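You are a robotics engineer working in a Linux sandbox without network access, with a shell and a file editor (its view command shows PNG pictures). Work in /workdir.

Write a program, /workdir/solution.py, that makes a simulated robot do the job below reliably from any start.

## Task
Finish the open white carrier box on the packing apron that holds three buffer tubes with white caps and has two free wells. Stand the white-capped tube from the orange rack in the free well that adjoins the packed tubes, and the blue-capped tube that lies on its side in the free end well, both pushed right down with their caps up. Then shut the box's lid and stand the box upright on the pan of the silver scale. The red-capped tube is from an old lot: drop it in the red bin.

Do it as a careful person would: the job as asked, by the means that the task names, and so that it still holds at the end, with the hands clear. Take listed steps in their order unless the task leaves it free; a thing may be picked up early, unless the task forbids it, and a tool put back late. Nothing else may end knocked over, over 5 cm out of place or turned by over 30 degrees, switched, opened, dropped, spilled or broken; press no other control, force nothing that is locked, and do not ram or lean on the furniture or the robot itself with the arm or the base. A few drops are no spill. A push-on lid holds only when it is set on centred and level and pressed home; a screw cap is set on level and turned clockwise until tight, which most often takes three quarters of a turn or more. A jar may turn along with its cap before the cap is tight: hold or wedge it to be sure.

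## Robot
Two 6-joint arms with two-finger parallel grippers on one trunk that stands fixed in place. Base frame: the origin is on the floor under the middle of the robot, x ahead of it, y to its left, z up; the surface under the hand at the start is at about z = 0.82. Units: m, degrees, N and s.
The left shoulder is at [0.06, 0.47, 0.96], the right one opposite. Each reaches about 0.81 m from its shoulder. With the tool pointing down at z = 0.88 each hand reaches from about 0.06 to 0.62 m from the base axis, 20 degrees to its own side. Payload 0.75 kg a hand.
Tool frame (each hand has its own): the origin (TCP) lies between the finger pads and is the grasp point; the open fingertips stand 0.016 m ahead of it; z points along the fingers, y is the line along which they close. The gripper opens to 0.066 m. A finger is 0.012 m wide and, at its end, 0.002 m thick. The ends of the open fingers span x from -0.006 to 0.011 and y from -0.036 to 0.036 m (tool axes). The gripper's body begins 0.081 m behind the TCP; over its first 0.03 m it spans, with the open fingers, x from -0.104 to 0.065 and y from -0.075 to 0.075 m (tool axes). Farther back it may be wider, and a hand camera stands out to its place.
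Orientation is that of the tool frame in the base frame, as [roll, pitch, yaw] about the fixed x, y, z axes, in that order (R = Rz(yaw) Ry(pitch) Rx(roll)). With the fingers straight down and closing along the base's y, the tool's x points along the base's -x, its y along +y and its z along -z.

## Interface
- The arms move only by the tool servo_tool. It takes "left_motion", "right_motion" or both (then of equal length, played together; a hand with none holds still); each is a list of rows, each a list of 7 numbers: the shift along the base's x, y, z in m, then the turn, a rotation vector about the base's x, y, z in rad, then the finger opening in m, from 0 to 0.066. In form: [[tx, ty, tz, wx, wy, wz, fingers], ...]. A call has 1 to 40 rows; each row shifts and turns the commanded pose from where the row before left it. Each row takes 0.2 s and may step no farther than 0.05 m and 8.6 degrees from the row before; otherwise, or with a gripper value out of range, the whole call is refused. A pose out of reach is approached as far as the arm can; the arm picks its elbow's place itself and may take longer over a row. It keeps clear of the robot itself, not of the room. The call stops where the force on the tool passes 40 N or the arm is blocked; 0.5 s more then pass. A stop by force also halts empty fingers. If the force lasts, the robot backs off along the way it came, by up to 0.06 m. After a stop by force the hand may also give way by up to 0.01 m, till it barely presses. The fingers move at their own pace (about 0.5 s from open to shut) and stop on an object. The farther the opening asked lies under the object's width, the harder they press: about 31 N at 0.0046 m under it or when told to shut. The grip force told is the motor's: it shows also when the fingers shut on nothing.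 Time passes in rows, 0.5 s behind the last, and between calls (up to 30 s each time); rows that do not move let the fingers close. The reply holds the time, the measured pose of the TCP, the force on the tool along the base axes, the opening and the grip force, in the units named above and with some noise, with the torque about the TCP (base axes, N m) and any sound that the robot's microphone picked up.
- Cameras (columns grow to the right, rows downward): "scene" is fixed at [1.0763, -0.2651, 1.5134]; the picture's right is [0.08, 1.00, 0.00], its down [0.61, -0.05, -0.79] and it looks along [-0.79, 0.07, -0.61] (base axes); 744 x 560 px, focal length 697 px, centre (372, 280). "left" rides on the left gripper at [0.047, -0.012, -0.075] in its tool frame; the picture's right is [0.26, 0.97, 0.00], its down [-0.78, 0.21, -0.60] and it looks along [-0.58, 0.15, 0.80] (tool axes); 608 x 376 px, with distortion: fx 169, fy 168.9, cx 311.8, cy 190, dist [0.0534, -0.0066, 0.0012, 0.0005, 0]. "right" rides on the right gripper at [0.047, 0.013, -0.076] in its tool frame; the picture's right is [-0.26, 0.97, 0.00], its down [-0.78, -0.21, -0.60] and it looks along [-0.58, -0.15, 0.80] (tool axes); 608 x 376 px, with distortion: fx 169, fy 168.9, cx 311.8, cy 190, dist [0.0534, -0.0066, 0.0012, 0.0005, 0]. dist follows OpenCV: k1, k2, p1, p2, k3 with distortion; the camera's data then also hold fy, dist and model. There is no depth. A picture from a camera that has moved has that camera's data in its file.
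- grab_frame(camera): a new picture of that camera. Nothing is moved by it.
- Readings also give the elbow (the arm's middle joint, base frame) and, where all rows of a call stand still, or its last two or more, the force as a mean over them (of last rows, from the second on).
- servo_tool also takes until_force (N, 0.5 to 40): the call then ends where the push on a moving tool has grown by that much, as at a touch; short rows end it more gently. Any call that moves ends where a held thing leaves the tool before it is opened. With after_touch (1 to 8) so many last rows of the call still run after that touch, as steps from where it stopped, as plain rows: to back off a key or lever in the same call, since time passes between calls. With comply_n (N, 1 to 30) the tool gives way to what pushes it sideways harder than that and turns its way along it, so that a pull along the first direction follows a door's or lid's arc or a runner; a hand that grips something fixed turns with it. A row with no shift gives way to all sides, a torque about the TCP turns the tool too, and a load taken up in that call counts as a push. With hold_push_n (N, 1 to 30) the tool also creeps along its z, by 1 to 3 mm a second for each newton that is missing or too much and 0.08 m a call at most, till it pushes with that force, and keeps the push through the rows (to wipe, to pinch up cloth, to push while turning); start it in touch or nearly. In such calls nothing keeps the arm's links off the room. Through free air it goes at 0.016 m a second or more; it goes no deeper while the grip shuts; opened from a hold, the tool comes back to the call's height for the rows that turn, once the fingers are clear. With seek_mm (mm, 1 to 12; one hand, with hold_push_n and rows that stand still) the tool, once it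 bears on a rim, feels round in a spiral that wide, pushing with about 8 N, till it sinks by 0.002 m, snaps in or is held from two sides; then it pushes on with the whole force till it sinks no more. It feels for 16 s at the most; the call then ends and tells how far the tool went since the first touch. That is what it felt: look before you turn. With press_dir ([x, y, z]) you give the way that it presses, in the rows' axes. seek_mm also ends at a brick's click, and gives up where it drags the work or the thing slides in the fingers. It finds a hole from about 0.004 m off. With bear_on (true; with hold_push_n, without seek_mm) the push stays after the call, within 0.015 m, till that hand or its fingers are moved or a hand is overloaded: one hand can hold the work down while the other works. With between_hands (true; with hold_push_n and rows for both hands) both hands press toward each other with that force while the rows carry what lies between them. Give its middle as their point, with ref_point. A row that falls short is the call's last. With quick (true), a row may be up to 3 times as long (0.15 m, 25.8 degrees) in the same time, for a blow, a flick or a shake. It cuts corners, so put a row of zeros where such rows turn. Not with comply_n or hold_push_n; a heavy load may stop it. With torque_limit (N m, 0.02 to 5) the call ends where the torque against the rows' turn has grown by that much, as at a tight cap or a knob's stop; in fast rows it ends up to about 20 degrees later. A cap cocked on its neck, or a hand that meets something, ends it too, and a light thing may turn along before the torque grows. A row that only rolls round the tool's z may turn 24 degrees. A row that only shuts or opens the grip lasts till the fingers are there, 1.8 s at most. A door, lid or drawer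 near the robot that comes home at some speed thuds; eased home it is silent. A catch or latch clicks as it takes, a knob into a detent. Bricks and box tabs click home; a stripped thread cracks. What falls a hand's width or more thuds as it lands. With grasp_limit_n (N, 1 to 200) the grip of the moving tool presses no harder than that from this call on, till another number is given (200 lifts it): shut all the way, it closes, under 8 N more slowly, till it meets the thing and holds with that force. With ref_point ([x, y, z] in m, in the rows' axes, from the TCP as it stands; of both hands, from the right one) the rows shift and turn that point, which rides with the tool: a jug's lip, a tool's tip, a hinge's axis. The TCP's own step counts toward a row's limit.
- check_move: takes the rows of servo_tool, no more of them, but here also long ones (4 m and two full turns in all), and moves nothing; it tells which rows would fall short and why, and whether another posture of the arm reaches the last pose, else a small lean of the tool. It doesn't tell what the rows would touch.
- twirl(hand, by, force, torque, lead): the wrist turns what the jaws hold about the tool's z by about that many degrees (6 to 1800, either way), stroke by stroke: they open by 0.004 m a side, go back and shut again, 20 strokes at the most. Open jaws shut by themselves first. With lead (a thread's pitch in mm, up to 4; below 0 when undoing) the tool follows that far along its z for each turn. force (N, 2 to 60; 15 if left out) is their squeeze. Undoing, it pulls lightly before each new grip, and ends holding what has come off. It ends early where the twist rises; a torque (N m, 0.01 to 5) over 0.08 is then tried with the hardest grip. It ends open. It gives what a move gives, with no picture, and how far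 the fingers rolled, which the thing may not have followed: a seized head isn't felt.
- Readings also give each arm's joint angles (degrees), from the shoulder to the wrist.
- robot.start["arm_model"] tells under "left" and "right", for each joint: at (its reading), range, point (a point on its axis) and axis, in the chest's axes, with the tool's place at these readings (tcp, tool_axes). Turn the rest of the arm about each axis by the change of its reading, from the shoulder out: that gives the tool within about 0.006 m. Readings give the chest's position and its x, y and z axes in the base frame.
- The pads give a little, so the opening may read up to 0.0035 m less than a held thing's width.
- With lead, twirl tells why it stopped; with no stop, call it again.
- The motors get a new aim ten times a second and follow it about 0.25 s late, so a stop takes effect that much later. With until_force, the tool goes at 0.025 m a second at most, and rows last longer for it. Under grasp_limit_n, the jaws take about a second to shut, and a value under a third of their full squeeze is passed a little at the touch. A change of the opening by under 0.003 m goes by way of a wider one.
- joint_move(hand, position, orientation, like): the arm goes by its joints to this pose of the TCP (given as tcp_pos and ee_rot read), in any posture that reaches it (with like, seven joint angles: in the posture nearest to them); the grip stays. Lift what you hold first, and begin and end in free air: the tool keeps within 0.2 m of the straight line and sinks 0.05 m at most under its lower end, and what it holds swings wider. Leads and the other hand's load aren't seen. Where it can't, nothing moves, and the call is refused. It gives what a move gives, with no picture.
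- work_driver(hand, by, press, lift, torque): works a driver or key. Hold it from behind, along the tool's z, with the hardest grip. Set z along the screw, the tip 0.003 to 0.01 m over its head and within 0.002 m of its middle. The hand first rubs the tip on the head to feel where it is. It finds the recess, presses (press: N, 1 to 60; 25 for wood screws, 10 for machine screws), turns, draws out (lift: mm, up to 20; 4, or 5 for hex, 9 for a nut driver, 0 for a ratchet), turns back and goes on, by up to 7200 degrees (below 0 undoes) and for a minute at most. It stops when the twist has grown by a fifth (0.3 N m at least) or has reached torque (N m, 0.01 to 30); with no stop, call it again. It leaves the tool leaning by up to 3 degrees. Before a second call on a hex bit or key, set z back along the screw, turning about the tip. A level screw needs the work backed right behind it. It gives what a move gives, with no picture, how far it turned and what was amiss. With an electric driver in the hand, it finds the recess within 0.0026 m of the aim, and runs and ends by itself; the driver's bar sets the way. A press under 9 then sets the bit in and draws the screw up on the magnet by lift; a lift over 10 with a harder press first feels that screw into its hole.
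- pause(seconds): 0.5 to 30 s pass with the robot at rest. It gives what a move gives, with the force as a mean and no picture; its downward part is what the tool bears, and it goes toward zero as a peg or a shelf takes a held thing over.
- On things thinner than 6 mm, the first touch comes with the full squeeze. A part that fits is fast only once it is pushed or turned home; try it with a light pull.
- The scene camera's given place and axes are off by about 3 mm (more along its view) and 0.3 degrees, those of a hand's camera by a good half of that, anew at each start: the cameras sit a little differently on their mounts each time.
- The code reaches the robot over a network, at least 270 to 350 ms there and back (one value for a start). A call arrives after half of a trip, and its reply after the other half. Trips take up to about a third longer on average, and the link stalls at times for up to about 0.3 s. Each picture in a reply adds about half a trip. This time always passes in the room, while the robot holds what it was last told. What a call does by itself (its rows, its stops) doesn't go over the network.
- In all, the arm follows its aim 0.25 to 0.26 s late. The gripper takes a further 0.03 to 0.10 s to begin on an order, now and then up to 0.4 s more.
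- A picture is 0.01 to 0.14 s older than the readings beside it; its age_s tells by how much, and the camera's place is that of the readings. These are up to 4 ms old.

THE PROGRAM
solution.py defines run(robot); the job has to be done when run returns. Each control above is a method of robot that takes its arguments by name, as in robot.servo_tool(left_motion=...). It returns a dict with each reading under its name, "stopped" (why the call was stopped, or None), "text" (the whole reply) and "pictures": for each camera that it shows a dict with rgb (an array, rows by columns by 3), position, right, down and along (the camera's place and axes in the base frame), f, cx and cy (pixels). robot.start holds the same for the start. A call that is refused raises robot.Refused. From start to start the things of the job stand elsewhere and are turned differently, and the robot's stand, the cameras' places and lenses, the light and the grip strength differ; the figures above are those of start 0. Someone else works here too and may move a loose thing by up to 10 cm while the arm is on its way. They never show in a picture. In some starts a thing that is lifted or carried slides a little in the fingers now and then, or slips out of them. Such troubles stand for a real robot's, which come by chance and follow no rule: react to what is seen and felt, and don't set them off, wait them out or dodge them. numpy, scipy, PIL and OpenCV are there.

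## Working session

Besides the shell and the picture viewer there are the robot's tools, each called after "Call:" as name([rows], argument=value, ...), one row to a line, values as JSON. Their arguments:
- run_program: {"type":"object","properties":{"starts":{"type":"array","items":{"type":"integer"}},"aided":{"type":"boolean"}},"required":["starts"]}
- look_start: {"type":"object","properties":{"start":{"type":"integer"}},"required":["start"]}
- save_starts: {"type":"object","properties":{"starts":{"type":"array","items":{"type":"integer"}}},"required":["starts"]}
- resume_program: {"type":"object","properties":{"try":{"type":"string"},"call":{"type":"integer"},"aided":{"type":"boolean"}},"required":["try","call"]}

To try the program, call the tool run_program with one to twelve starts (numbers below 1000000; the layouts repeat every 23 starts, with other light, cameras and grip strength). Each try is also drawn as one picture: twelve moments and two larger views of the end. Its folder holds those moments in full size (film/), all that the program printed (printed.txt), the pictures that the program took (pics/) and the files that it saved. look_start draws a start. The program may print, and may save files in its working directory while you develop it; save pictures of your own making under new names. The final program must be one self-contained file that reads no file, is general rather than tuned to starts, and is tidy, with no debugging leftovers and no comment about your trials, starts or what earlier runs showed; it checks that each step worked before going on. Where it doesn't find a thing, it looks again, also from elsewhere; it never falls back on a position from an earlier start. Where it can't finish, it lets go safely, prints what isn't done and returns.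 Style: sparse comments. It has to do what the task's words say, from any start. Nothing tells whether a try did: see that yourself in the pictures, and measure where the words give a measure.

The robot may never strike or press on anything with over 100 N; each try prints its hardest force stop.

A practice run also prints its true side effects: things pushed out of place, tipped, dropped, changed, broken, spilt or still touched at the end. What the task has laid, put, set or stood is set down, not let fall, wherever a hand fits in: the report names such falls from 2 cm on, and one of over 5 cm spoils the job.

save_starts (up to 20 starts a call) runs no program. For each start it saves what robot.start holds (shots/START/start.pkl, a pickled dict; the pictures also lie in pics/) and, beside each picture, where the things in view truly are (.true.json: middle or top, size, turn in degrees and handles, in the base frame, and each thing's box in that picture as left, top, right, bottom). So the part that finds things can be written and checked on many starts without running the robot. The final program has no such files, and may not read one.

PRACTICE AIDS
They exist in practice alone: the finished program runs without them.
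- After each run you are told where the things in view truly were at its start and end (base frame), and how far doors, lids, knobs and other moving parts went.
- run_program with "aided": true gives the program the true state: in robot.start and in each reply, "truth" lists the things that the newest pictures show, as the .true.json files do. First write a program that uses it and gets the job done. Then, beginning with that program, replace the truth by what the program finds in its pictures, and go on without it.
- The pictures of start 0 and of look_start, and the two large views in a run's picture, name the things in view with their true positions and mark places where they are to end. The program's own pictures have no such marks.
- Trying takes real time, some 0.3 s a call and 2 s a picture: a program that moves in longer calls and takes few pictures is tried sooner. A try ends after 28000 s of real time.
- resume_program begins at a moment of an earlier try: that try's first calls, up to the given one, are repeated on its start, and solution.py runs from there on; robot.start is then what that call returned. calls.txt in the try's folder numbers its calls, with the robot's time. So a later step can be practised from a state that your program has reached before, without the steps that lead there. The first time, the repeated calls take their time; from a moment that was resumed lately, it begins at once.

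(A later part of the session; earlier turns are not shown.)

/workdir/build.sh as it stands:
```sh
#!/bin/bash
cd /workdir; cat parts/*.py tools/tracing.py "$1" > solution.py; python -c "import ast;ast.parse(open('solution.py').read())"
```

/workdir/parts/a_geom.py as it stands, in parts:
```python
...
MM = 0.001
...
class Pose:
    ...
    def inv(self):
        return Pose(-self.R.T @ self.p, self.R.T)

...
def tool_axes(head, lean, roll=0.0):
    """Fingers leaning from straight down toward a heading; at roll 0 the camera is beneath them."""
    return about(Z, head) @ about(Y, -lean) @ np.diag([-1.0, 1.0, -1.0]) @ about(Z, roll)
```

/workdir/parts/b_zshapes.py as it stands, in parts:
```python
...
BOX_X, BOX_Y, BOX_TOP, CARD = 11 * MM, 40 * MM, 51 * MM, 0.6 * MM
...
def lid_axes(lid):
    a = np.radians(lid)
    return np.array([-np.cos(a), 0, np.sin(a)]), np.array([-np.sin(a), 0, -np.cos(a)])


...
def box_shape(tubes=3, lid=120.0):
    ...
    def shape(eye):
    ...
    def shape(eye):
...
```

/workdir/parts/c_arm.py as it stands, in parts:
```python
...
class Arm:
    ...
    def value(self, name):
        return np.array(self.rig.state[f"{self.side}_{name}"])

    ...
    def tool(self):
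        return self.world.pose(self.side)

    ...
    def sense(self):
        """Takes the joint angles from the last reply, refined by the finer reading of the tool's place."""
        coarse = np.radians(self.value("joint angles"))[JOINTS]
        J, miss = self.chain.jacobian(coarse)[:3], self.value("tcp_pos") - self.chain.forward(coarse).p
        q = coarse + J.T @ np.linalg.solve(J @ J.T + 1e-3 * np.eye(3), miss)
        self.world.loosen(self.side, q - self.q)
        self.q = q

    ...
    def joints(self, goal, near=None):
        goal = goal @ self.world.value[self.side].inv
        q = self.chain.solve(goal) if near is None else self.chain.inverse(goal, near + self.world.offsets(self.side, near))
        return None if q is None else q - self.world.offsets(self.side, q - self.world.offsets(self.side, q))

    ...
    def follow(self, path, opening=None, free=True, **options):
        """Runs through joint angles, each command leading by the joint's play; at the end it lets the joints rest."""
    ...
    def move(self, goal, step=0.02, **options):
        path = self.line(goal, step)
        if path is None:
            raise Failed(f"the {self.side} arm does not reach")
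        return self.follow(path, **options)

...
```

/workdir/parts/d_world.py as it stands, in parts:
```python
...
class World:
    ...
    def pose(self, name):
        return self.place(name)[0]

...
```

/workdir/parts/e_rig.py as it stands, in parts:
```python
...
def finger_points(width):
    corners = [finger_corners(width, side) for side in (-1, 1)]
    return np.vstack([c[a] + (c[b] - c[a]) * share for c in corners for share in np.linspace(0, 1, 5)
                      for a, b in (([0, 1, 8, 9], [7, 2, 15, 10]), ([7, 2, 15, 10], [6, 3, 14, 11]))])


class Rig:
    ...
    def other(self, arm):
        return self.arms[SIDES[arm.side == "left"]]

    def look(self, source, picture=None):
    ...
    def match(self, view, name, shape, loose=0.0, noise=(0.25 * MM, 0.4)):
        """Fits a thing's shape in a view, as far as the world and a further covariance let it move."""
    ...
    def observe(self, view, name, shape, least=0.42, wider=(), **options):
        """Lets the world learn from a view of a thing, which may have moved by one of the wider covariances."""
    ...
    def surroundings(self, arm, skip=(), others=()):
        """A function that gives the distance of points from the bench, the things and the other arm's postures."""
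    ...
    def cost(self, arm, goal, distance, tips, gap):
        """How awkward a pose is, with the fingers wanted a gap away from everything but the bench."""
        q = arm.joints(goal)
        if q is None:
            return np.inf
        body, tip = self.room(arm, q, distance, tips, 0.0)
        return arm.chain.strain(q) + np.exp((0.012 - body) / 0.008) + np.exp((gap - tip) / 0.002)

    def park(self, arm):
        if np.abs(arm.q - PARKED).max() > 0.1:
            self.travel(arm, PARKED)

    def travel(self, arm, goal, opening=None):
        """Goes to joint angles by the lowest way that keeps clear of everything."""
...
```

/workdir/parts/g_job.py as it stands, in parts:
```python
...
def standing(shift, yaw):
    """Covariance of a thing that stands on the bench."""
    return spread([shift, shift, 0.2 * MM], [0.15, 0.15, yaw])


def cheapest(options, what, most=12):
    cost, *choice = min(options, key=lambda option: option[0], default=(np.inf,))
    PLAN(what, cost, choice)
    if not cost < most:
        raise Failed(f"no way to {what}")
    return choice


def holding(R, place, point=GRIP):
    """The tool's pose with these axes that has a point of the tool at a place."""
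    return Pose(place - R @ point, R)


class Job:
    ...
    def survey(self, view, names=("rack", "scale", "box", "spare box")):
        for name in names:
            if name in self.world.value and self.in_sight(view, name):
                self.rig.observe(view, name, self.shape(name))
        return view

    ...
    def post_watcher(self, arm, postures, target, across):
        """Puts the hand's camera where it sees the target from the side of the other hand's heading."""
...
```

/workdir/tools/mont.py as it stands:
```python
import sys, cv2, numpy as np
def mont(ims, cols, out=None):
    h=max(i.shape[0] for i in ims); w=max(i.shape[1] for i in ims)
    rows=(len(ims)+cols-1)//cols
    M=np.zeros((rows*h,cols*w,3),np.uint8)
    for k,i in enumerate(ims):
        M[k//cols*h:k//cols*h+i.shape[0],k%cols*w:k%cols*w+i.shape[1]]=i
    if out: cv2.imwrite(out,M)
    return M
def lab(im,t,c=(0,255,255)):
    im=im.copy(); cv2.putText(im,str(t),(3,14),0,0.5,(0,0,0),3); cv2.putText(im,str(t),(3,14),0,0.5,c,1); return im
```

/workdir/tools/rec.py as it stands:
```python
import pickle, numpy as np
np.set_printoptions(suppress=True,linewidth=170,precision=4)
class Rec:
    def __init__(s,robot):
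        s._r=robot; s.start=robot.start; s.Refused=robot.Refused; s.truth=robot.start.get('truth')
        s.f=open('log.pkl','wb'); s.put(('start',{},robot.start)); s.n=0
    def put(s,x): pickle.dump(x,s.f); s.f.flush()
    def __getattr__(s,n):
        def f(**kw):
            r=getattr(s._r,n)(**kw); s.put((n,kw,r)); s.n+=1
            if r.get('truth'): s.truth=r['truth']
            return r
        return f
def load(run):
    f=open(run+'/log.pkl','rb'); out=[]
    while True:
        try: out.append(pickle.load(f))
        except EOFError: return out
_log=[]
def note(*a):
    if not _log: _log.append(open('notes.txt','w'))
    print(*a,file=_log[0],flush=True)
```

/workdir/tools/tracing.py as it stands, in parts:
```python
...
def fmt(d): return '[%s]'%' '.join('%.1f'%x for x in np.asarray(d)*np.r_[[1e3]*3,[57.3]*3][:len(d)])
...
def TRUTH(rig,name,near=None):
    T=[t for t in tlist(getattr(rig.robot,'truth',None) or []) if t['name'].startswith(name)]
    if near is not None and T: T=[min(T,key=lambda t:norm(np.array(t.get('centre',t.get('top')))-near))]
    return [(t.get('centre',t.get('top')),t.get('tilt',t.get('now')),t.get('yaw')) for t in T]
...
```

```bash
cd /workdir && cut -c1-220 runs/012_start0/notes.txt | grep -v "miss" | head -120
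```

```text
  see 0 scene rack 0.78/0.78 n106 [-0.7 -0.4 0.9 -0.2 0.0 0.5]  
  see 0 scene scale 0.74/0.73 n128 [2.0 -1.3 1.9 0.2 0.3 0.7]  
  see 0 scene box 0.78/0.78 n117 [-0.6 -1.1 0.1 0.1 0.1 -0.2]  
  see 0 scene spare box 0.65/0.65 n147 [0.2 -0.7 0.0 0.0 0.0 -0.1]  
  see 0 left left 0.87/0.86 n54 [0.8 -1.6 0.5 -0.0 0.0 0.2]  
  see 0 left scale 0.65/0.65 n98 [-13.2 -10.2 2.5 -0.6 -0.2 -2.8]  
  see 0 left box 0.59/0.58 n224 [1.8 0.1 -0.8 -0.4 -0.0 0.4]  
  see 0 left spare box 0.44/0.43 n141 [0.2 1.2 1.4 -0.0 -0.1 0.3]  
  see 0 right right 0.86/0.85 n54 [1.3 0.9 -1.8 0.0 -0.0 -0.1]  
  see 0 right rack 0.61/0.58 n134 [-9.3 4.4 -12.7 1.6 -2.2 -5.0]  
  see 0 right scale 0.59/0.55 n128 [-5.8 -1.1 1.2 -0.5 -0.6 -0.2]  
  see 0 right box 0.61/0.57 n195 [1.6 0.5 5.6 0.7 0.5 -0.1]  
PLAN take the white tube 0.18 ['right', 'h50 l45']
  see 3 right rack 0.60/0.59 n87 [0.2 -2.3 0.6 0.1 -0.7 -0.8]  
  see 3 right spare box 0.60/0.57 n97 [-0.6 0.2 2.4 -0.2 0.6 -0.0]  
  see 3 right white 0.47/0.46 n56 [0.8 -0.1 0.3 0.0 -0.0 -0.1]  
cap in tool [24.2 -3.2 68.2] [ 0.6357 -0.1141  0.8466]
  see 5 right rack 0.56/0.56 n87 [-0.1 -0.0 0.3 -0.1 0.0 0.1]  
  see 5 right spare box 0.55/0.54 n130 [-0.3 0.3 0.5 -0.1 -0.1 -0.0]  
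  see 5 right white 0.40/0.40 n56 [0.2 0.3 -0.0 0.1 -0.1 0.0]  
cap in tool [14.4 1.5 34.8] [ 0.6355 -0.1139  0.8466]
  see 7 right rack 0.62/0.61 n86 [-0.4 -0.0 0.3 -0.3 0.2 0.0]  
  see 7 right spare box 0.48/0.48 n124 [-0.3 -0.0 0.1 -0.4 0.3 -0.1]  
  see 7 right white 0.61/0.60 n54 [0.4 -0.0 0.4 0.0 0.1 -0.0]  
cap in tool [7.4 -1.0 20.1] [ 0.6357 -0.1136  0.8467]
width 0.0112 31.0 [4.3 -0.5 11.4]
  see 12 right spare box 0.61/0.58 n121 [-0.7 0.3 0.1 -0.1 1.3 0.2]  
  see 12 right white 0.52/0.52 n48 [0.0 -0.1 0.5 -0.2 1.2 0.0]  
held [4.0 -0.0 11.1] 46.32294301705046
PLAN put the white tube in 0.15 [10]
PLAN watch the box 0.47 ['', -100, 50, -135, 0.16]
  see 14 left rack 0.53/0.52 n106 [5.8 -8.7 1.3 0.2 -0.0 0.9]  
  see 14 left box 0.72/0.71 n142 [-0.8 1.8 -0.9 0.1 -0.1 0.1]  
  see 17 right box 0.80/0.79 n133 [0.3 -0.8 -1.2 -0.2 0.2 -0.2]  
  see 17 left box 0.69/0.69 n140 [-0.3 0.2 -0.3 0.0 0.1 0.1]  
  see 17 right white 0.65/0.65 n48 [-0.0 -0.2 -0.0 0.0 0.1 0.0]  
  see 17 left white 0.73/0.72 n41 [-0.9 0.3 0.0 0.1 -0.4 0.0]  
tip [-0.5 0.7 69.9] [-3.1 -0.3] F [1.5 6.6 1.6] [([0.398, 0.065, 0.913], 4, -126.0)] [([0.4, 0.08, 0.845], 0, -90.0)] [([0.417, 0.08, 0.883], 120.0, None)]
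  see 20 right box 0.78/0.78 n180 [-0.1 0.0 0.1 0.1 -0.4 0.1]  
  see 20 left box 0.66/0.66 n130 [0.2 -0.1 0.0 0.0 0.1 0.1]  
  see 20 right white 0.74/0.74 n42 [-0.1 -0.1 0.0 0.0 0.2 0.0]  
  see 20 left white 0.80/0.80 n39 [0.0 0.3 -0.2 0.1 -0.1 0.0]  
tip [-0.4 -1.5 46.2] [-2.6  0.2] F [1.8 3.6 0.3] [([0.399, 0.064, 0.889], 3, -126.0)] [([0.4, 0.08, 0.845], 0, -90.0)] [([0.417, 0.08, 0.883], 120.0, None)]
  see 28 right box 0.76/0.75 n180 [-0.2 -0.1 -0.4 0.0 -0.2 -0.2]  
  see 28 left box 0.60/0.60 n118 [-0.3 -0.1 0.0 0.1 -0.0 -0.2]  
  see 28 right white 0.67/0.66 n34 [-0.9 -0.0 -1.2 -0.1 -0.1 0.0] wide 
  see 28 left white 0.59/0.59 n38 [0.6 0.0 -0.2 0.0 0.0 0.0]  
tip [0.8 -0.1 34.6] [-3.  -0.1] F [ 2.4  5.4 -1.5] [([0.399, 0.065, 0.877], 4, -125.0)] [([0.4, 0.08, 0.845], 0, -91.0)] [([0.417, 0.08, 0.883], 120.0, None)]
  see 31 right box 0.76/0.76 n183 [-0.5 -0.2 -0.3 -0.1 -0.1 -0.1]  
  see 31 left box 0.61/0.61 n119 [-0.1 -0.1 0.0 0.0 0.0 -0.3]  
  see 31 right white 0.69/0.69 n32 [-0.0 -0.0 -0.0 -0.2 0.0 -0.0]  
  see 31 left white 0.61/0.60 n37 [0.3 0.0 -0.0 0.0 0.1 0.0]  
tip [0.1 -0.2 34.7] [-2.6  0.4] F [-1.6 -6.5 -1.4] [([0.399, 0.065, 0.878], 3, -125.0)] [([0.4, 0.08, 0.845], 0, -91.0)] [([0.417, 0.08, 0.883], 120.0, None)]
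  see 34 right box 0.71/0.70 n189 [-0.0 0.3 0.9 -0.0 -0.2 -0.0]  
  see 34 left box 0.63/0.62 n114 [-0.1 -0.0 -0.0 0.1 0.0 -0.3]  
  see 34 right white 0.71/0.71 n22 [-0.0 -0.0 -0.0 -0.1 0.0 0.0]  
  see 34 left white 0.57/0.57 n37 [0.2 -0.0 0.0 -0.1 -0.0 0.0]  
tip [0.4 -1.0 25.6] [-2.8  0.2] F [ 4.3 14.2 -0.2] [([0.399, 0.064, 0.868], 4, -126.0)] [([0.4, 0.08, 0.845], 0, -91.0)] [([0.417, 0.08, 0.883], 120.0, None)]
  see 37 right box 0.69/0.68 n189 [0.3 -0.3 -0.7 -0.1 -0.1 -0.1]  
  see 37 left box 0.63/0.63 n113 [-0.2 0.1 -0.1 -0.1 0.1 -0.2]  
  see 37 right white 0.70/0.70 n17 [-0.0 -0.0 -0.0 -0.0 -0.0 -0.0]  
  see 37 left white 0.48/0.48 n34 [-0.0 -0.1 0.1 -0.1 -0.1 0.0]  
tip [-0.0 0.0 21.6] [-2.8  0. ] F [ -5.4 -13.8  -1.8] [([0.398, 0.066, 0.865], 3, -125.0)] [([0.4, 0.08, 0.845], 0, -91.0)] [([0.417, 0.08, 0.883], 120.0, None)]
  see 40 left box 0.70/0.70 n152 [0.2 0.0 -0.2 -0.0 0.2 0.2]  
  see 41 right box 0.75/0.74 n219 [0.3 0.3 0.5 0.1 -0.2 -0.1]  
[([0.4, 0.066, 0.845], 0, -126.0)] [([0.4, 0.08, 0.845], 0, -91.0)] [([0.417, 0.08, 0.883], 120.0, None)]
PLAN take the blue tube 0.26 ['right', 'h90 l20']
  see 44 right blue 0.56/0.54 n84 [0.6 0.3 3.0 -7.5 -0.2 0.1]  
cap in tool [-9.0 -1.1 69.6] [ 0.4307 -0.0748  0.8259]
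  see 46 right blue 0.06/0.06 n84 [0.0 0.3 0.2 0.0 0.0 0.0]  REJECT
cap in tool [-2.0 1.9 34.6] [ 0.4307 -0.0748  0.8259]
  see 48 right scale 0.43/0.43 n81 [0.4 -0.1 0.2 -0.1 0.1 -0.3]  
  see 48 right blue 0.06/0.05 n84 [-0.1 0.8 0.1 0.1 0.0 0.0]  REJECT
cap in tool [1.1 0.2 19.9] [ 0.4305 -0.0746  0.8259]
width 0.0 22.5 [1.7 -0.5 13.8]
  see 55 right blue 0.07/0.07 n45 [0.1 0.0 0.1 0.1 -0.1 -0.0]  REJECT
held [1.7 -0.0 13.8] 67.79117292357844
PLAN put the blue tube in 0.03 [0]
PLAN watch the box 0.48 ['', -100, 50, 180, 0.16]
  see 57 left box 0.74/0.73 n182 [-0.4 0.3 0.2 -0.1 0.4 0.3]  
  see 57 left spare box 0.58/0.57 n139 [0.5 -0.4 1.4 0.0 -0.2 -0.2]  
  see 60 right box 0.64/0.62 n56 [-1.5 -0.5 0.6 0.3 -0.3 -0.3]  
  see 60 left box 0.75/0.74 n170 [0.1 0.3 -0.2 -0.0 0.2 0.2]  
  see 60 right blue 0.34/0.31 n42 [-0.2 -0.5 2.2 -3.7 1.1 -0.0] wide REJECT
  see 60 left blue 0.17/0.15 n63 [2.8 0.1 -1.3 0.5 -5.7 0.1] wide REJECT
tip [1.5 1.8 70.7] [-2.8  0.1] F [ 1.4  1.7 -1.8] [([0.417, 0.08, 0.883], 120.0, None)] [([0.4, 0.08, 0.845], 0, -91.0)] [([0.417, 0.08, 0.883], 120.0, None)]
  see 63 right box 0.57/0.55 n132 [1.7 -1.3 -1.4 -0.4 0.1 0.2] wide 
  see 63 left box 0.74/0.73 n170 [-1.6 0.7 0.1 -0.1 0.2 0.0]  
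  see 63 right blue 0.35/0.33 n45 [-1.2 -0.4 -0.8 -1.9 4.7 -0.0] wide REJECT
  see 63 left blue 0.24/0.24 n50 [-0.7 -0.0 0.3 0.0 2.1 -0.0]  REJECT
tip [-0.6 -0.4 51.7] [-3.1 -0. ] F [-3.4 -9.3  0.7] [([0.417, 0.08, 0.883], 120.0, None)] [([0.4, 0.08, 0.845], 0, -91.0)] [([0.417, 0.08, 0.883], 120.0, None)]
  see 71 right box 0.59/0.59 n152 [0.1 -0.2 -0.1 -0.0 0.2 0.2]  
  see 71 left box 0.74/0.74 n170 [-0.3 0.1 0.2 -0.1 0.2 -0.1]  
  see 71 right blue 0.18/0.18 n21 [0.1 0.1 -0.0 0.0 -0.0 0.0]  REJECT
  see 71 left blue 0.26/0.26 n55 [-0.4 0.0 0.0 0.1 1.7 -0.0]  REJECT
tip [-0.1 1.3 35.8] [-3.  -0.5] F [ 1.   2.  -1.5] [([0.417, 0.08, 0.883], 120.0, None)] [([0.4, 0.08, 0.845], 0, -91.0)] [([0.417, 0.08, 0.883], 120.0, None)]
  see 74 right box 0.60/0.59 n151 [-0.0 0.2 0.2 0.1 0.1 0.1]  
  see 74 left box 0.75/0.75 n170 [-0.1 0.1 0.1 -0.0 0.2 -0.1]  
  see 74 right blue 0.25/0.25 n21 [0.8 0.4 0.0 1.3 -2.2 0.0] wide REJECT
  see 74 left blue 0.28/0.28 n54 [-1.1 0.0 0.1 -0.0 1.5 -0.1]  REJECT
tip [0.3 0.2 35.4] [-3. -0.] F [ 2.5 13.  -3.9] [([0.417, 0.08, 0.883], 120.0, None)] [([0.4, 0.08, 0.845], 0, -91.0)] [([0.417, 0.08, 0.883], 120.0, None)]
  see 77 right box 0.65/0.65 n130 [0.1 -0.1 0.0 0.1 0.2 0.2]  
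  see 77 left box 0.75/0.75 n162 [-0.2 0.0 0.1 -0.1 0.1 -0.2]  
  see 77 right blue 0.11/0.11 n12 [-0.1 -0.0 0.0 -0.1 0.1 -0.0]  REJECT
  see 77 left blue 0.34/0.31 n57 [-2.5 0.5 -2.8 1.9 -1.8 -0.0] wide REJECT
tip [-0.4 -1.2 27.4] [-2.8  0. ] F [ 1.2  4.9 -1.6] [([0.4, 0.066, 0.845], 0, -126.0)] [([0.4, 0.08, 0.845], 0, -91.0)] [([0.417, 0.08, 0.883], 120.0, None)]
  see 80 right box 0.64/0.64 n107 [-1.0 -0.3 0.2 -0.0 0.0 -1.5] wide 
  see 80 left box 0.71/0.70 n168 [0.5 0.4 -0.1 -0.0 0.3 0.8]  
  see 80 right blue 0.05/0.05 n5 [-0.0 -0.0 0.0 -0.0 0.0 -0.0]  REJECT
  see 80 left blue 0.34/0.33 n52 [-1.1 -0.2 0.8 -0.7 2.1 -0.1]  REJECT
tip [1.3 0.3 20.5] [-3.   0.1] F [ -3.8 -13.2  -0.1] [([0.4, 0.066, 0.845], 0, -126.0)] [([0.4, 0.08, 0.845], 0, -91.0)] [([0.417, 0.08, 0.883], 120.0, None)]
  see 83 left box 0.77/0.77 n170 [0.0 -0.0 0.1 0.0 0.1 0.4]  
  see 84 right box 0.61/0.60 n158 [0.3 -0.1 -0.7 -0.3 0.3 0.2]  
[([0.4, 0.066, 0.845], 0, -126.0)] [([0.4, 0.08, 0.845], 0, -91.0)] [([0.417, 0.08, 0.883], 120.0, None)]
```

View /workdir/runs/012_start0/film.png

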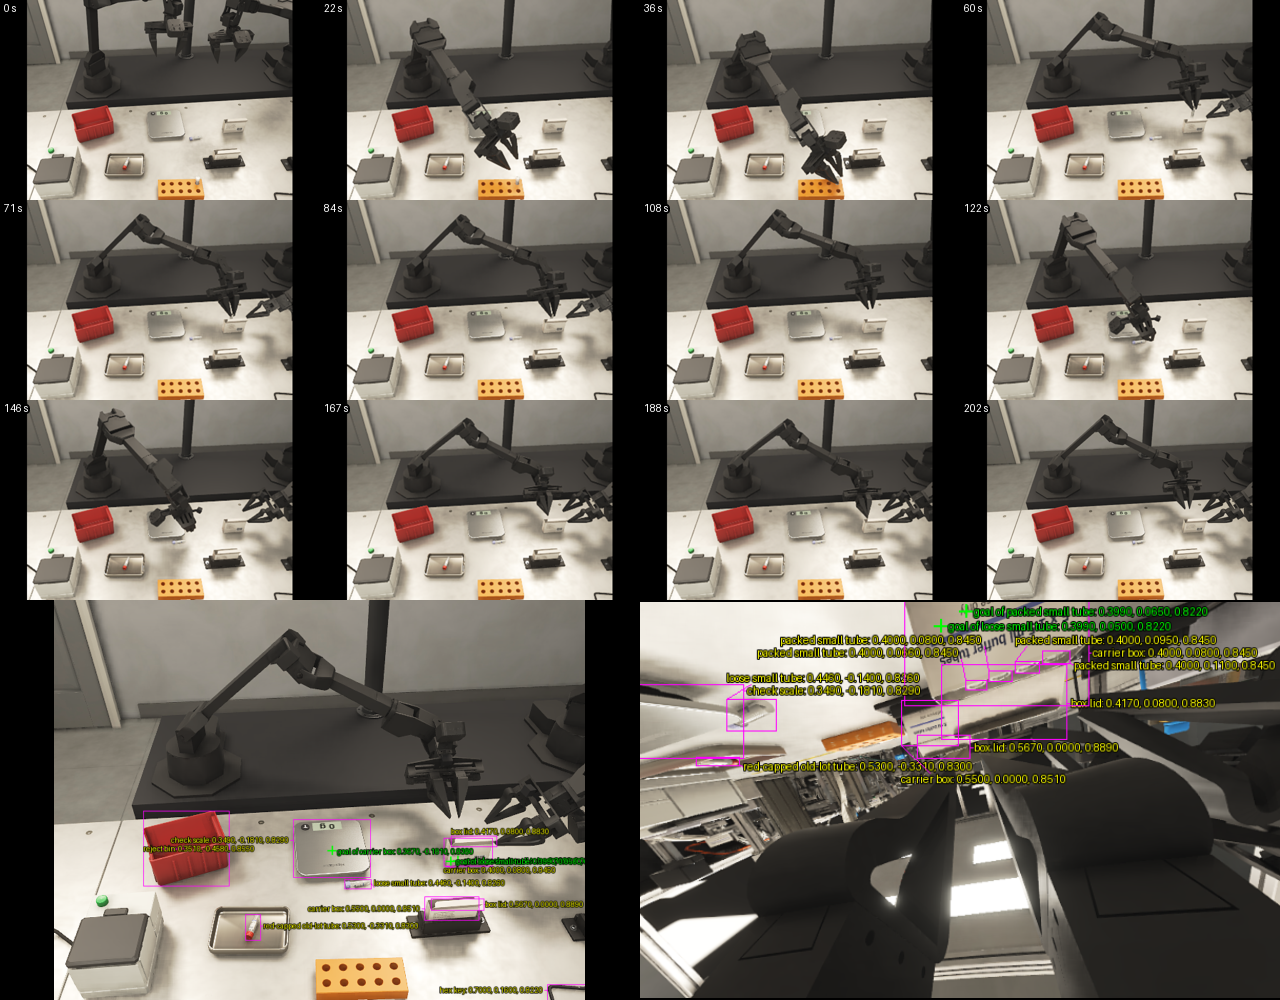

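```bash
cd /workdir && cut -c1-200 runs/012_start3/notes.txt | grep -v "miss" | grep -v "^  see" | head -90; grep -c REJECT runs/012_start3/notes.txt;  grep REJECT runs/012_start3/notes.txt | cut -c1-100
```

```text
PLAN take the white tube 0.81 ['right', 'h20 l55']
cap in tool [49.0 21.3 69.6] [ 0.6365 -0.0612  0.8464]
cap in tool [7.8 -3.8 25.3] [ 0.6357 -0.0606  0.8463]
cap in tool [7.6 -1.7 19.2] [ 0.6356 -0.0604  0.8462]
width 0.0109 29.5 [3.9 -0.7 11.8]
held [3.1 -0.2 11.4] 55.25474788515956
PLAN put the white tube in 0.32 [30]
PLAN watch the box 0.44 ['', -100, 50, -135, 0.16]
tip [0.2 -2.8 72.0] [-3.3 -0.2] F [ -4.7 -17.2  -1.9] [([0.4, 0.112, 0.915], 3, -77.0)] [([0.4, 0.13, 0.845], 0, -90.0)] [([0.417, 0.13, 0.883], 120.0, None)]
tip [0.6 0.1 50.0] [-2.4 -0.1] F [ 0.8  1.9 -0.2] [([0.4, 0.115, 0.893], 3, -76.0)] [([0.4, 0.13, 0.845], 0, -90.0)] [([0.417, 0.13, 0.883], 120.0, None)]
tip [0.3 0.4 34.5] [-2.2  0.1] F [ 2.   3.3 -1.9] [([0.4, 0.115, 0.878], 3, -76.0)] [([0.4, 0.13, 0.845], 0, -90.0)] [([0.417, 0.13, 0.883], 120.0, None)]
tip [1.4 1.4 34.1] [-2.6  0.2] F [3.9 8.9 1.9] [([0.401, 0.117, 0.877], 5, -76.0)] [([0.401, 0.131, 0.845], 0, -90.0)] [([0.418, 0.131, 0.883], 120.0, None)]
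tip [0.1 0.0 47.7] [-2.8 -0.3] F [ 3.   5.8 -2.2] [([0.399, 0.115, 0.891], 5, -76.0)] [([0.4, 0.13, 0.845], 0, -90.0)] [([0.417, 0.13, 0.883], 120.1, None)]
tip [0.0 0.6 34.5] [-2.7 -0.2] F [ 2.4 10.3 -2.6] [([0.399, 0.116, 0.878], 5, -76.0)] [([0.4, 0.13, 0.845], 0, -90.0)] [([0.417, 0.13, 0.883], 120.1, None)]
tip [0.5 0.4 36.0] [-2.9 -0.1] F [ 3.6 17.1 -2.1] [([0.4, 0.116, 0.879], 5, -76.0)] [([0.4, 0.13, 0.845], 0, -90.0)] [([0.417, 0.13, 0.883], 120.1, None)]
tip [0.8 -0.3 33.5] [-3.3 -0.1] F [0.8 1.8 1.4] [([0.4, 0.115, 0.877], 5, -76.0)] [([0.4, 0.13, 0.845], 0, -90.0)] [([0.418, 0.13, 0.883], 120.1, None)]
tip [0.2 -0.6 48.4] [-3.  -0.3] F [ 2.3  6.9 -2.1] [([0.399, 0.115, 0.892], 5, -76.0)] [([0.4, 0.13, 0.845], 0, -90.0)] [([0.417, 0.13, 0.883], 120.1, None)]
tip [-0.2 -0.7 36.7] [-2.9  0.7] F [ -4.7 -16.8  -1.7] [([0.399, 0.115, 0.879], 5, -76.0)] [([0.4, 0.13, 0.845], 0, -90.0)] [([0.417, 0.13, 0.883], 120.1, None)]
tip [1.6 1.7 35.9] [-3.2 -1.1] F [ 2.2  3.8 -1.6] [([0.4, 0.116, 0.88], 5, -76.0)] [([0.4, 0.13, 0.845], 0, -90.0)] [([0.417, 0.13, 0.883], 120.1, None)]
tip [-0.3 -0.1 35.9] [-2.8  0.3] F [ -4.  -14.1  -2.6] [([0.398, 0.115, 0.879], 4, -76.0)] [([0.4, 0.13, 0.845], 0, -90.0)] [([0.417, 0.13, 0.883], 120.1, None)]
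tip [0.9 0.1 33.4] [-3.1  0.1] F [-1.4 -2.3  1.2] [([0.4, 0.116, 0.877], 5, -76.0)] [([0.4, 0.131, 0.845], 0, -90.0)] [([0.417, 0.131, 0.883], 120.1, None)]
tip [-0.0 -0.0 48.5] [-2.8 -0.1] F [-0.9 -4.1 -2.5] [([0.399, 0.116, 0.892], 5, -76.0)] [([0.4, 0.13, 0.845], 0, -90.0)] [([0.417, 0.13, 0.883], 120.2, None)]
tip [0.3 0.2 35.1] [-2.9 -0.1] F [-0.4  2.  -2.3] [([0.399, 0.116, 0.878], 5, -76.0)] [([0.4, 0.13, 0.845], 0, -90.0)] [([0.417, 0.13, 0.883], 120.2, None)]
tip [0.9 0.7 33.5] [-3.   0.1] F [-1.2 -8.8  1.4] [([0.4, 0.117, 0.877], 5, -76.0)] [([0.4, 0.131, 0.845], 0, -90.0)] [([0.418, 0.131, 0.883], 120.2, None)]
tip [1.0 -0.3 49.5] [-2.9 -0.1] F [ 3.   5.7 -1.8] [([0.4, 0.116, 0.893], 5, -76.0)] [([0.4, 0.131, 0.845], 0, -90.0)] [([0.417, 0.131, 0.883], 120.2, None)]
tip [-0.4 1.1 36.2] [-2.9 -0.2] F [ 1.1  4.9 -2.5] [([0.399, 0.118, 0.88], 5, -76.0)] [([0.4, 0.131, 0.845], 0, -90.0)] [([0.417, 0.131, 0.883], 120.2, None)]
tip [0.5 0.9 36.6] [-2.9 -0.3] F [-0.1  2.  -1.8] [([0.399, 0.117, 0.88], 5, -76.0)] [([0.4, 0.131, 0.845], 0, -90.0)] [([0.417, 0.131, 0.883], 120.2, None)]
tip [0.3 0.3 35.0] [-3.   0.1] F [ 3.6 13.  -2.6] [([0.399, 0.117, 0.878], 5, -76.0)] [([0.4, 0.131, 0.845], 0, -90.0)] [([0.417, 0.131, 0.883], 120.2, None)]
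tip [0.7 0.7 28.4] [-4.5 -0.2] F [-0.7 -0.8 -0.9] [([0.399, 0.117, 0.871], 5, -76.0)] [([0.4, 0.131, 0.845], 0, -90.0)] [([0.417, 0.131, 0.883], 120.2, None)]
tip [3.8 2.7 22.2] [-6.9 -3.6] F [ 1.4  5.3 -0.4] [([0.398, 0.117, 0.865], 3, -76.0)] [([0.4, 0.132, 0.845], 0, -91.0)] [([0.417, 0.132, 0.883], 120.3, None)]
[([0.4, 0.117, 0.845], 0, -76.0)] [([0.4, 0.132, 0.845], 0, -91.0)] [([0.417, 0.132, 0.883], 120.3, None)]
PLAN take the blue tube 0.40 ['right', 'h90 l20']
cap in tool [-4.7 4.4 68.2] [ 0.4323 -0.0231  0.8258]
cap in tool [-4.2 -0.7 37.2] [ 0.4318 -0.0232  0.8258]
cap in tool [0.8 -0.2 18.7] [ 0.4314 -0.0239  0.8258]
width 0.0111 29.4 [0.1 -2.5 13.6]
held [1.4 -0.1 13.4] 69.30092379892993
PLAN put the blue tube in 0.13 [20]
PLAN watch the box 0.64 ['', -80, 50, -135, 0.16]
tip [-1.8 3.2 72.1] [-6.  -2.4] F [ 1.3  9.8 -1.9] [([0.395, 0.105, 0.915], 6, 35.0)] [([0.4, 0.132, 0.845], 0, -91.0)] [([0.417, 0.132, 0.883], 120.3, None)]
tip [-0.5 -1.9 50.2] [-2.6  0.5] F [-3.6 -9.9  0.3] [([0.398, 0.101, 0.893], 3, 34.0)] [([0.4, 0.132, 0.845], 0, -91.0)] [([0.417, 0.132, 0.883], 120.3, None)]
tip [0.1 0.6 36.4] [-3.5 -0.2] F [ 3.1 10.3 -3.8] [([0.399, 0.103, 0.879], 3, 35.0)] [([0.4, 0.132, 0.845], 0, -91.0)] [([0.417, 0.132, 0.883], 120.3, None)]
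tip [0.0 0.1 36.1] [-3.3 -0.1] F [-1.9 -3.9 -1. ] [([0.399, 0.103, 0.879], 3, 35.0)] [([0.4, 0.132, 0.845], 0, -91.0)] [([0.417, 0.132, 0.883], 120.3, None)]
tip [-0.2 -0.3 30.6] [-3.  -0.1] F [-1.5 -5.   0. ] [([0.399, 0.102, 0.873], 2, 34.0)] [([0.4, 0.132, 0.845], 0, -91.0)] [([0.417, 0.132, 0.883], 120.3, None)]
tip [-0.6 -0.7 21.0] [-2.8  0.1] F [ -3.3 -10.7  -0.4] [([0.399, 0.102, 0.864], 2, 34.0)] [([0.4, 0.132, 0.845], 0, -91.0)] [([0.417, 0.132, 0.883], 120.3, None)]
[([0.4, 0.102, 0.845], 0, 34.0)] [([0.4, 0.132, 0.845], 0, -91.0)] [([0.417, 0.132, 0.883], 120.3, None)]
7
  see 0 right scale 0.40/0.35 n128 [-6.0 2.6 -2.8 -0.6 -1.4 -0.6]  REJECT
  see 3 right rack 0.46/0.42 n97 [12.9 16.2 -3.9 0.3 -1.0 1.2]  REJECT
  see 11 right rack 0.43/0.42 n96 [-1.2 -0.1 0.6 -0.2 -0.1 -0.2]  REJECT
  see 13 left rack 0.38/0.37 n110 [-5.1 -1.6 2.9 0.8 0.7 0.0]  REJECT
  see 133 left rack 0.38/0.37 n85 [-0.3 -1.3 2.6 -0.0 0.3 0.2]  REJECT
  see 156 right blue 0.12/0.12 n4 [-0.3 -0.1 0.0 -0.2 0.5 0.0] wide REJECT
  see 156 left blue 0.36/0.28 n37 [1.7 -0.0 1.2 -0.8 -21.9 0.0] wide REJECT
```

```bash
cd /workdir && cut -c1-200 runs/012_start20/notes.txt | grep -v "miss"
```

```text
  see 0 scene rack 0.55/0.55 n134 [-0.3 -5.5 -2.2 0.1 -0.2 -0.2]  
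  see 0 scene scale 0.58/0.58 n128 [0.5 -0.3 0.1 0.2 -0.2 0.4]  
  see 0 scene box 0.65/0.65 n224 [2.4 -0.7 -1.3 -0.1 -0.1 0.7]  
  see 0 scene spare box 0.48/0.48 n182 [3.4 0.2 -0.0 0.0 -0.0 -0.6]  
  see 0 left left 0.85/0.85 n54 [-0.2 0.2 0.5 -0.0 0.0 0.1]  
  see 0 left box 0.64/0.64 n187 [8.5 17.9 -7.6 1.8 -0.5 0.6]  
  see 0 right right 0.88/0.87 n54 [-1.1 1.3 0.9 -0.1 -0.0 -0.0]  
PLAN take the white tube 0.81 ['left', 'h10 l55']
  see 3 left rack 0.49/0.47 n79 [-13.2 3.6 11.7 -1.4 0.8 -0.8]  
  see 3 left white 0.49/0.49 n52 [0.0 0.2 -0.1 0.1 -0.2 0.1]  
cap in tool [28.9 -7.4 54.8] [0.6381 0.1372 0.8465]
  see 5 left rack 0.56/0.55 n100 [-0.3 -0.7 -0.1 0.2 -0.2 0.1]  
  see 5 left white 0.47/0.47 n54 [0.4 0.1 0.1 0.1 -0.2 -0.0]  
cap in tool [13.9 -2.0 32.9] [0.6385 0.1368 0.8465]
  see 7 left rack 0.53/0.53 n106 [-0.3 -0.2 -0.1 0.1 -0.1 -0.1]  
  see 7 left white 0.64/0.61 n55 [0.4 0.0 1.0 0.2 -0.1 0.0]  
cap in tool [5.9 -2.0 19.4] [0.6386 0.1367 0.8467]
width 0.0112 33.0 [2.9 1.2 11.0]
  see 14 left white 0.58/0.57 n47 [-0.3 0.4 0.3 0.4 0.9 0.0]  
held [2.9 0.1 10.7] 55.85557953035322
PLAN put the white tube in 0.02 [0]
PLAN watch the box 5.23 ['', 80, 25, 135, 0.2]
```

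```bash
cd /workdir && tail -5 runs/012_start3/calls.txt && cat >> tools/tracing.py <<'E'
import pickle as _pk
def checkpoint(job,tag):
    rig=job.rig; k=rig.robot.n+getattr(rig.robot,'first',0)
    enc=lambda v:(v.p,v.R) if isinstance(v,Pose) else v
    _pk.dump(({k_:enc(v) for k_,v in rig.world.value.items()},rig.world.parent,rig.world.cov,[(a.play.state,a.play.cov,a.command.p,a.command.R,a.opening) for a in job.arms],k,
        {n:v for n,v in vars(job).items() if isinstance(v,(int,float,str,bool))},{n:v for n,v in rig.state.items() if n!='pictures'}),open('cp_%s.pkl'%tag,'wb'))
    note('CHECKPOINT',tag,'call',k)
def restore(robot,run,name):
    first=_pk.load(open('/workdir/shots/%s/start.pkl'%run.split('start')[1],'rb'))
    robot=Rec(robot); now=robot.start; robot.start=first
    rig=Rig(robot); job=Job(rig); d=_pk.load(open(f'/workdir/runs/{run}/{name}.pkl','rb'))
    rig.state=now if 'left_tcp_pos' in now else d[6]
    for a in job.arms: a.sense()
    W=rig.world; W.value={k:(Pose(*v) if isinstance(v,tuple) else v) for k,v in d[0].items()}; W.parent,W.cov=d[1],d[2]
    for a,s in zip(job.arms,d[3]): a.play.state,a.play.cov,a.command,a.opening=s[0],s[1],Pose(s[2],s[3]),s[4]
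    if len(d)>5: vars(job).update(d[5])
    robot.first=d[4]
    return robot,rig,job
def STATE(job):
    b=job.world.pose('box').p
    return TRUTH(job.rig,'carrier',b)+TRUTH(job.rig,'box lid',b)
E
cat > exp3.py <<'E'

def run(robot):
    robot,rig,job=restore(robot,'012_start3','world'); job.packed=5; W=rig.world
    POINT=np.array([3.3,0,16])*MM
    def at(R,deg,r=0.0165,down=0):
        out,_=lid_axes(deg)
        return W.pose('box')@holding(R,np.array([BOX_X,0,BOX_TOP-down])+r*out,POINT)
    opts=[]
    for arm in job.arms:
        dist=rig.surroundings(arm,['box']); tips=finger_points(0)
        for head in (90,-90):
            for lean in (0,15,30,-15,-30):
                R=tool_axes(head,lean)
                opts.append((sum(rig.cost(arm,at(R,d),dist,tips,0.003) for d in (150,0))+(lean/60)**2,arm,R))
    arm,R=cheapest(opts,'lid'); eye=rig.other(arm)
    start=W.pose('box')@holding(R,np.array([.034,0,.095]),POINT)
    post=[arm.joints(start),arm.joints(at(R,0))]
    rig.park(arm)
    job.post_watcher(eye,post,W.pose('box')@(0.05*Z),W.pose('box').yaw)
    job.survey(rig.look(eye.side))
    rig.travel(arm,post[0],0.0)
    def see():
        for a in job.arms:
            v=rig.look(a.side)
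            best=max((rig.match(v,'box',box_shape(5,l),standing(.002,2)).merit,l) for l in (0,10,20,40,60,80,100,120,135))
            job.lid=best[1]; note('lid',a.side,best)
            rig.observe(v,'box',job.shape('box'),wider=[standing(.003,3)])
        note('tip',fmt(W.pose('box').inv@(arm.tool@POINT)),STATE(job),arm.value('ft_force'),[l for l in rig.state['text'].split('\n') if 'sound' in l or 'hear' in l or 'click' in l])
    see()
    arm.move(W.pose('box')@holding(R,np.array([.032,0,.061]),POINT),0.008); see()
    def arc(degs):
        path=[];q=arm.q
        for d in degs: q=arm.joints(at(R,d),q); path.append(q)
        arm.follow(path)
    arc(range(140,89,-10)); see()
    arc(range(80,29,-10)); see()
    arc(range(20,-1,-5)); see()
    for down in (0.003,0.006,0.010):
        arm.move(at(R,0,down=down),0.002,free=False); note(rig.state['text'][-300:]); see()
    arm.move(at(R,0,down=-.03),0.005); see()
    checkpoint(job,'lid')
E
./build.sh exp3.py
```

```text
156 357.9 s grab_frame
157 362.4 s servo_tool
158 365.2 s servo_tool
159 365.7 s grab_frame
160 366.9 s grab_frame
```

Call:
resume_program(try="012_start3", call=158, aided=true)

```text
start 3: the program ran to its end; ended at 495 s after 30 calls; force stops 0; side effects: none; picture: runs/013_start3/film.png
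truly, at the start (base frame, m): packed small tube middle [0.636, -0.062, 0.846], turned -90.0 degrees; fourth well of the carrier box in dial pocket 3 top [0.4, 0.115, 0.822], turned -90.0 degrees; loose small tube middle [0.433, -0.023, 0.826], turned 0.0 degrees; last well of the carrier box in dial pocket 3 top [0.4, 0.1, 0.822], turned -90.0 degrees; box lid middle [0.417, 0.13, 0.883], turned to 120.0 degrees (shut 0.0, open 115.0); carrier box middle [0.4, 0.13, 0.845], turned -90.0 degrees; check scale pan top [0.368, -0.13, 0.838], turned -90.0 degrees; red-capped old-lot tube middle [0.53, -0.281, 0.83], turned -101.0 degrees; reject bin middle [0.298, -0.388, 0.855], turned -175.0 degrees; check scale tare button middle [0.292, -0.175, 0.839], slid to -0.0 (shut 0.0, open 0.002); check scale middle [0.35, -0.13, 0.829], turned -90.0 degrees; packed small tube middle [0.4, 0.13, 0.845], turned -16.0 degrees; packed small tube middle [0.4, 0.145, 0.845], turned -53.0 degrees; packed small tube middle [0.4, 0.16, 0.845], turned -90.0 degrees; box lid middle [0.567, 0.05, 0.889], turned to 120.0 degrees (shut 0.0, open 115.0); carrier box middle [0.55, 0.05, 0.851], turned -90.0 degrees
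truly, at the end (base frame, m): packed small tube middle [0.354, 0.101, 0.875], turned -60.0 degrees; fourth well of the carrier box in dial pocket 3 top [0.358, 0.108, 0.822], turned -75.0 degrees; loose small tube middle [0.358, 0.088, 0.875], turned 32.0 degrees; last well of the carrier box in dial pocket 3 top [0.362, 0.093, 0.822], turned -75.0 degrees; box lid middle [0.376, 0.128, 0.878], turned to 150.0 degrees (shut 0.0, open 115.0); carrier box middle [0.354, 0.122, 0.845], turned -75.0 degrees; check scale pan top [0.368, -0.13, 0.838], turned -90.0 degrees; red-capped old-lot tube middle [0.53, -0.281, 0.83], turned -101.0 degrees; reject bin middle [0.298, -0.388, 0.855], turned -175.0 degrees; packed small tube middle [0.354, 0.122, 0.845], turned -1.0 degrees; packed small tube middle [0.35, 0.136, 0.845], turned -38.0 degrees; packed small tube middle [0.346, 0.151, 0.845], turned -75.0 degrees; carrier box middle [0.55, 0.05, 0.851], turned -90.0 degrees; box lid middle [0.567, 0.05, 0.889], turned to 120.0 degrees (shut 0.0, open 115.0); check scale middle [0.35, -0.13, 0.829], turned -90.0 degrees; check scale tare button middle [0.292, -0.175, 0.839], slid to -0.0 (shut 0.0, open 0.002)
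truly, parts that move: box lid turns from 0 (shut) to 115 (open) degrees: 120 at the start, 120 to 120.1 on the way, 120.1 at the end; check scale tare button slides from 0 (shut) to 2 (open) mm: -0 at the start, -0 to -0 on the way, -0 at the end; box lid turns from 0 (shut) to 115 (open) degrees: 120 at the start, 120 to 120 on the way, 120 at the end; box lid turns from 0 (shut) to 115 (open) degrees: 120 at the start, 120 to 120 on the way, 120 at the end; index button slides from 0 (shut) to 4 (open) mm: -0 at the start, -0 to -0 on the way, -0 at the end; check button slides from 0 (shut) to 4 (open) mm: -0 at the start, -0 to -0 on the way, -0 at the end; hood light switch turns from 0 (shut) to 90 (open) degrees: 90 at the start, 90 to 90 on the way, 90 at the end; top drawer slides from 0 (shut) to 340 (open) mm: 0 at the start, 0 to 0 on the way, 0 at the end
```

```bash
cd /workdir && cut -c1-260 runs/013_start3/notes.txt | grep -v miss
```

```text
PLAN lid 0.46 ['left', 'h-90 l30']
PLAN watch the box 0.44 ['', 80, 50, 135, 0.16]
  see 3 right box 0.38/0.29 n201 [11.4 -2.2 3.4 -0.1 -0.7 -0.6]  REJECT
lid left (np.float64(0.35584252735707556), 80)
  see 5 left box 0.42/0.40 n34 [-7.9 0.1 0.5 -0.1 0.4 -1.5] wide REJECT
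lid right (np.float64(0.39946399561729334), 100)
  see 6 right box 0.47/0.42 n199 [11.4 -0.8 1.2 -0.0 -0.0 0.6] wide REJECT
tip [32.4 0.4 95.4] [([0.405, 0.133, 0.845], 0, -88.0), ([0.423, 0.134, 0.883], 123.2, None)] [-11.3   5.9  -4.4] []
lid left (np.float64(0.4126787327798362), 135)
  see 8 left box 0.43/0.43 n63 [-1.9 -1.0 -0.6 0.1 0.1 1.6] wide 
lid right (np.float64(0.4272571210052585), 20)
  see 9 right box 0.45/0.43 n91 [6.4 -2.5 0.4 -0.1 -0.5 0.1]  
tip [34.8 -0.4 61.4] [([0.4, 0.133, 0.845], 0, -87.0), ([0.421, 0.134, 0.88], 143.7, None)] [-3.5  0.3 -1. ] []
lid left (np.float64(0.20206194227225033), 0)
  see 11 left box 0.23/0.20 n33 [-5.0 3.0 -0.4 0.0 0.1 -2.2] wide REJECT
lid right (np.float64(0.19673716486192588), 0)
  see 12 right box 0.26/0.22 n95 [1.1 -3.1 -0.3 -0.1 -0.1 7.0] wide REJECT
tip [10.7 0.5 63.1] [([0.382, 0.128, 0.847], 8, -80.0), ([0.399, 0.131, 0.882], 150.0, None)] [ 1.1 -1.5 -4.9] []
lid left (np.float64(0.13337795251626106), 60)
  see 14 left box 0.14/0.14 n8 [-0.1 1.5 -0.2 0.0 0.0 -0.1] wide REJECT
lid right (np.float64(0.2150353956970689), 20)
  see 15 right box 0.26/0.18 n83 [-9.5 -1.2 -0.3 -0.1 0.0 5.6] wide REJECT
tip [-2.9 0.2 58.9] [([0.364, 0.124, 0.845], 0, -77.0), ([0.386, 0.129, 0.878], 150.0, None)] [ 2.6 -0.2 -0.7] []
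lid left (np.float64(0.13368544373709648), 80)
  see 17 left box 0.13/0.13 n26 [-0.2 -0.2 0.1 -0.0 -0.0 0.0]  REJECT
lid right (np.float64(0.1334599838680325), 40)
  see 18 right box 0.27/0.23 n58 [-8.1 0.2 -0.2 -0.0 0.1 -3.5] wide REJECT
tip [-6.2 -1.0 52.0] [([0.359, 0.123, 0.845], 0, -76.0), ([0.38, 0.128, 0.878], 150.0, None)] [-2.1  0.9 -1.5] []
h: 0.066
right_grip_force: 0.0
right_joint angles: [50.7, 35.6, 0.0, 81.1, 54.8, 26.4, 63.6]
right_elbow: [0.2014, -0.296, 1.1681]
left joints allow a turn about the tool's z of: [270.0, -70.0]
chest position: [-0.0001, -0.0001, 0.9599]
chest axes: [[1.0, 0.0, 0.0], [0.0, 1.0, 0.0], [0.0, 0.0, 1.0]]
lid left (np.float64(0.10918546386130772), 100)
  see 20 left box 0.12/0.11 n40 [-2.7 -0.7 -0.0 0.0 0.0 0.1] wide REJECT
lid right (np.float64(0.15084658045560378), 40)
  see 21 right box 0.26/0.21 n51 [-8.6 -0.7 -0.3 -0.0 0.0 -3.9] wide REJECT
tip [-5.6 -0.2 48.2] [([0.357, 0.123, 0.845], 0, -76.0), ([0.379, 0.128, 0.878], 150.0, None)] [ 1.5 -1.3  6.4] []
h: 0.066
right_grip_force: 0.1
right_joint angles: [50.7, 35.6, 0.0, 81.1, 54.8, 26.4, 63.6]
right_elbow: [0.2014, -0.296, 1.1681]
left joints allow a turn about the tool's z of: [270.0, -70.0]
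chest position: [-0.0001, -0.0001, 0.9599]
chest axes: [[1.0, 0.0, 0.0], [0.0, 1.0, 0.0], [0.0, 0.0, 1.0]]
lid left (np.float64(0.12510306028589316), 80)
  see 23 left box 0.12/0.12 n26 [-1.8 0.1 -0.1 0.0 0.0 0.1] wide REJECT
lid right (np.float64(0.14740061444691377), 20)
  see 24 right box 0.26/0.20 n53 [-8.6 -0.1 -0.3 -0.0 0.1 -4.7] wide REJECT
tip [-5.4 0.8 44.3] [([0.357, 0.123, 0.845], 0, -75.0), ([0.378, 0.128, 0.878], 150.0, None)] [ 1.9 -2.3  5.2] []
h: 0.066
right_grip_force: 0.1
right_joint angles: [50.7, 35.5, 0.0, 81.1, 54.8, 26.4, 63.6]
right_elbow: [0.2014, -0.296, 1.1681]
left joints allow a turn about the tool's z of: [270.0, -70.0]
chest position: [-0.0001, -0.0001, 0.9599]
chest axes: [[1.0, 0.0, 0.0], [0.0, 1.0, 0.0], [0.0, 0.0, 1.0]]
lid left (np.float64(0.11126302912962897), 20)
  see 26 left box 0.07/0.07 n17 [1.1 -0.2 0.4 -0.1 -0.1 0.1]  REJECT
lid right (np.float64(0.13670319615971394), 20)
  see 27 right box 0.25/0.18 n52 [-9.9 0.4 -0.3 -0.1 0.2 -5.3] wide REJECT
tip [-6.3 1.2 39.7] [([0.355, 0.122, 0.845], 0, -75.0), ([0.376, 0.128, 0.878], 150.0, None)] [-2.2  2.2  5. ] []
lid left (np.float64(0.1501148308006696), 80)
  see 29 left box 0.16/0.15 n25 [-2.1 0.0 -0.2 0.0 0.2 -0.2]  REJECT
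lid right (np.float64(0.1257751962686084), 20)
  see 30 right box 0.22/0.15 n62 [-11.2 0.6 -0.4 -0.1 0.2 -3.8] wide REJECT
tip [-5.7 -0.3 81.1] [([0.354, 0.122, 0.845], 0, -75.0), ([0.376, 0.128, 0.878], 150.0, None)] [-4.8  1.4 -4.5] []
CHECKPOINT lid call 190
```

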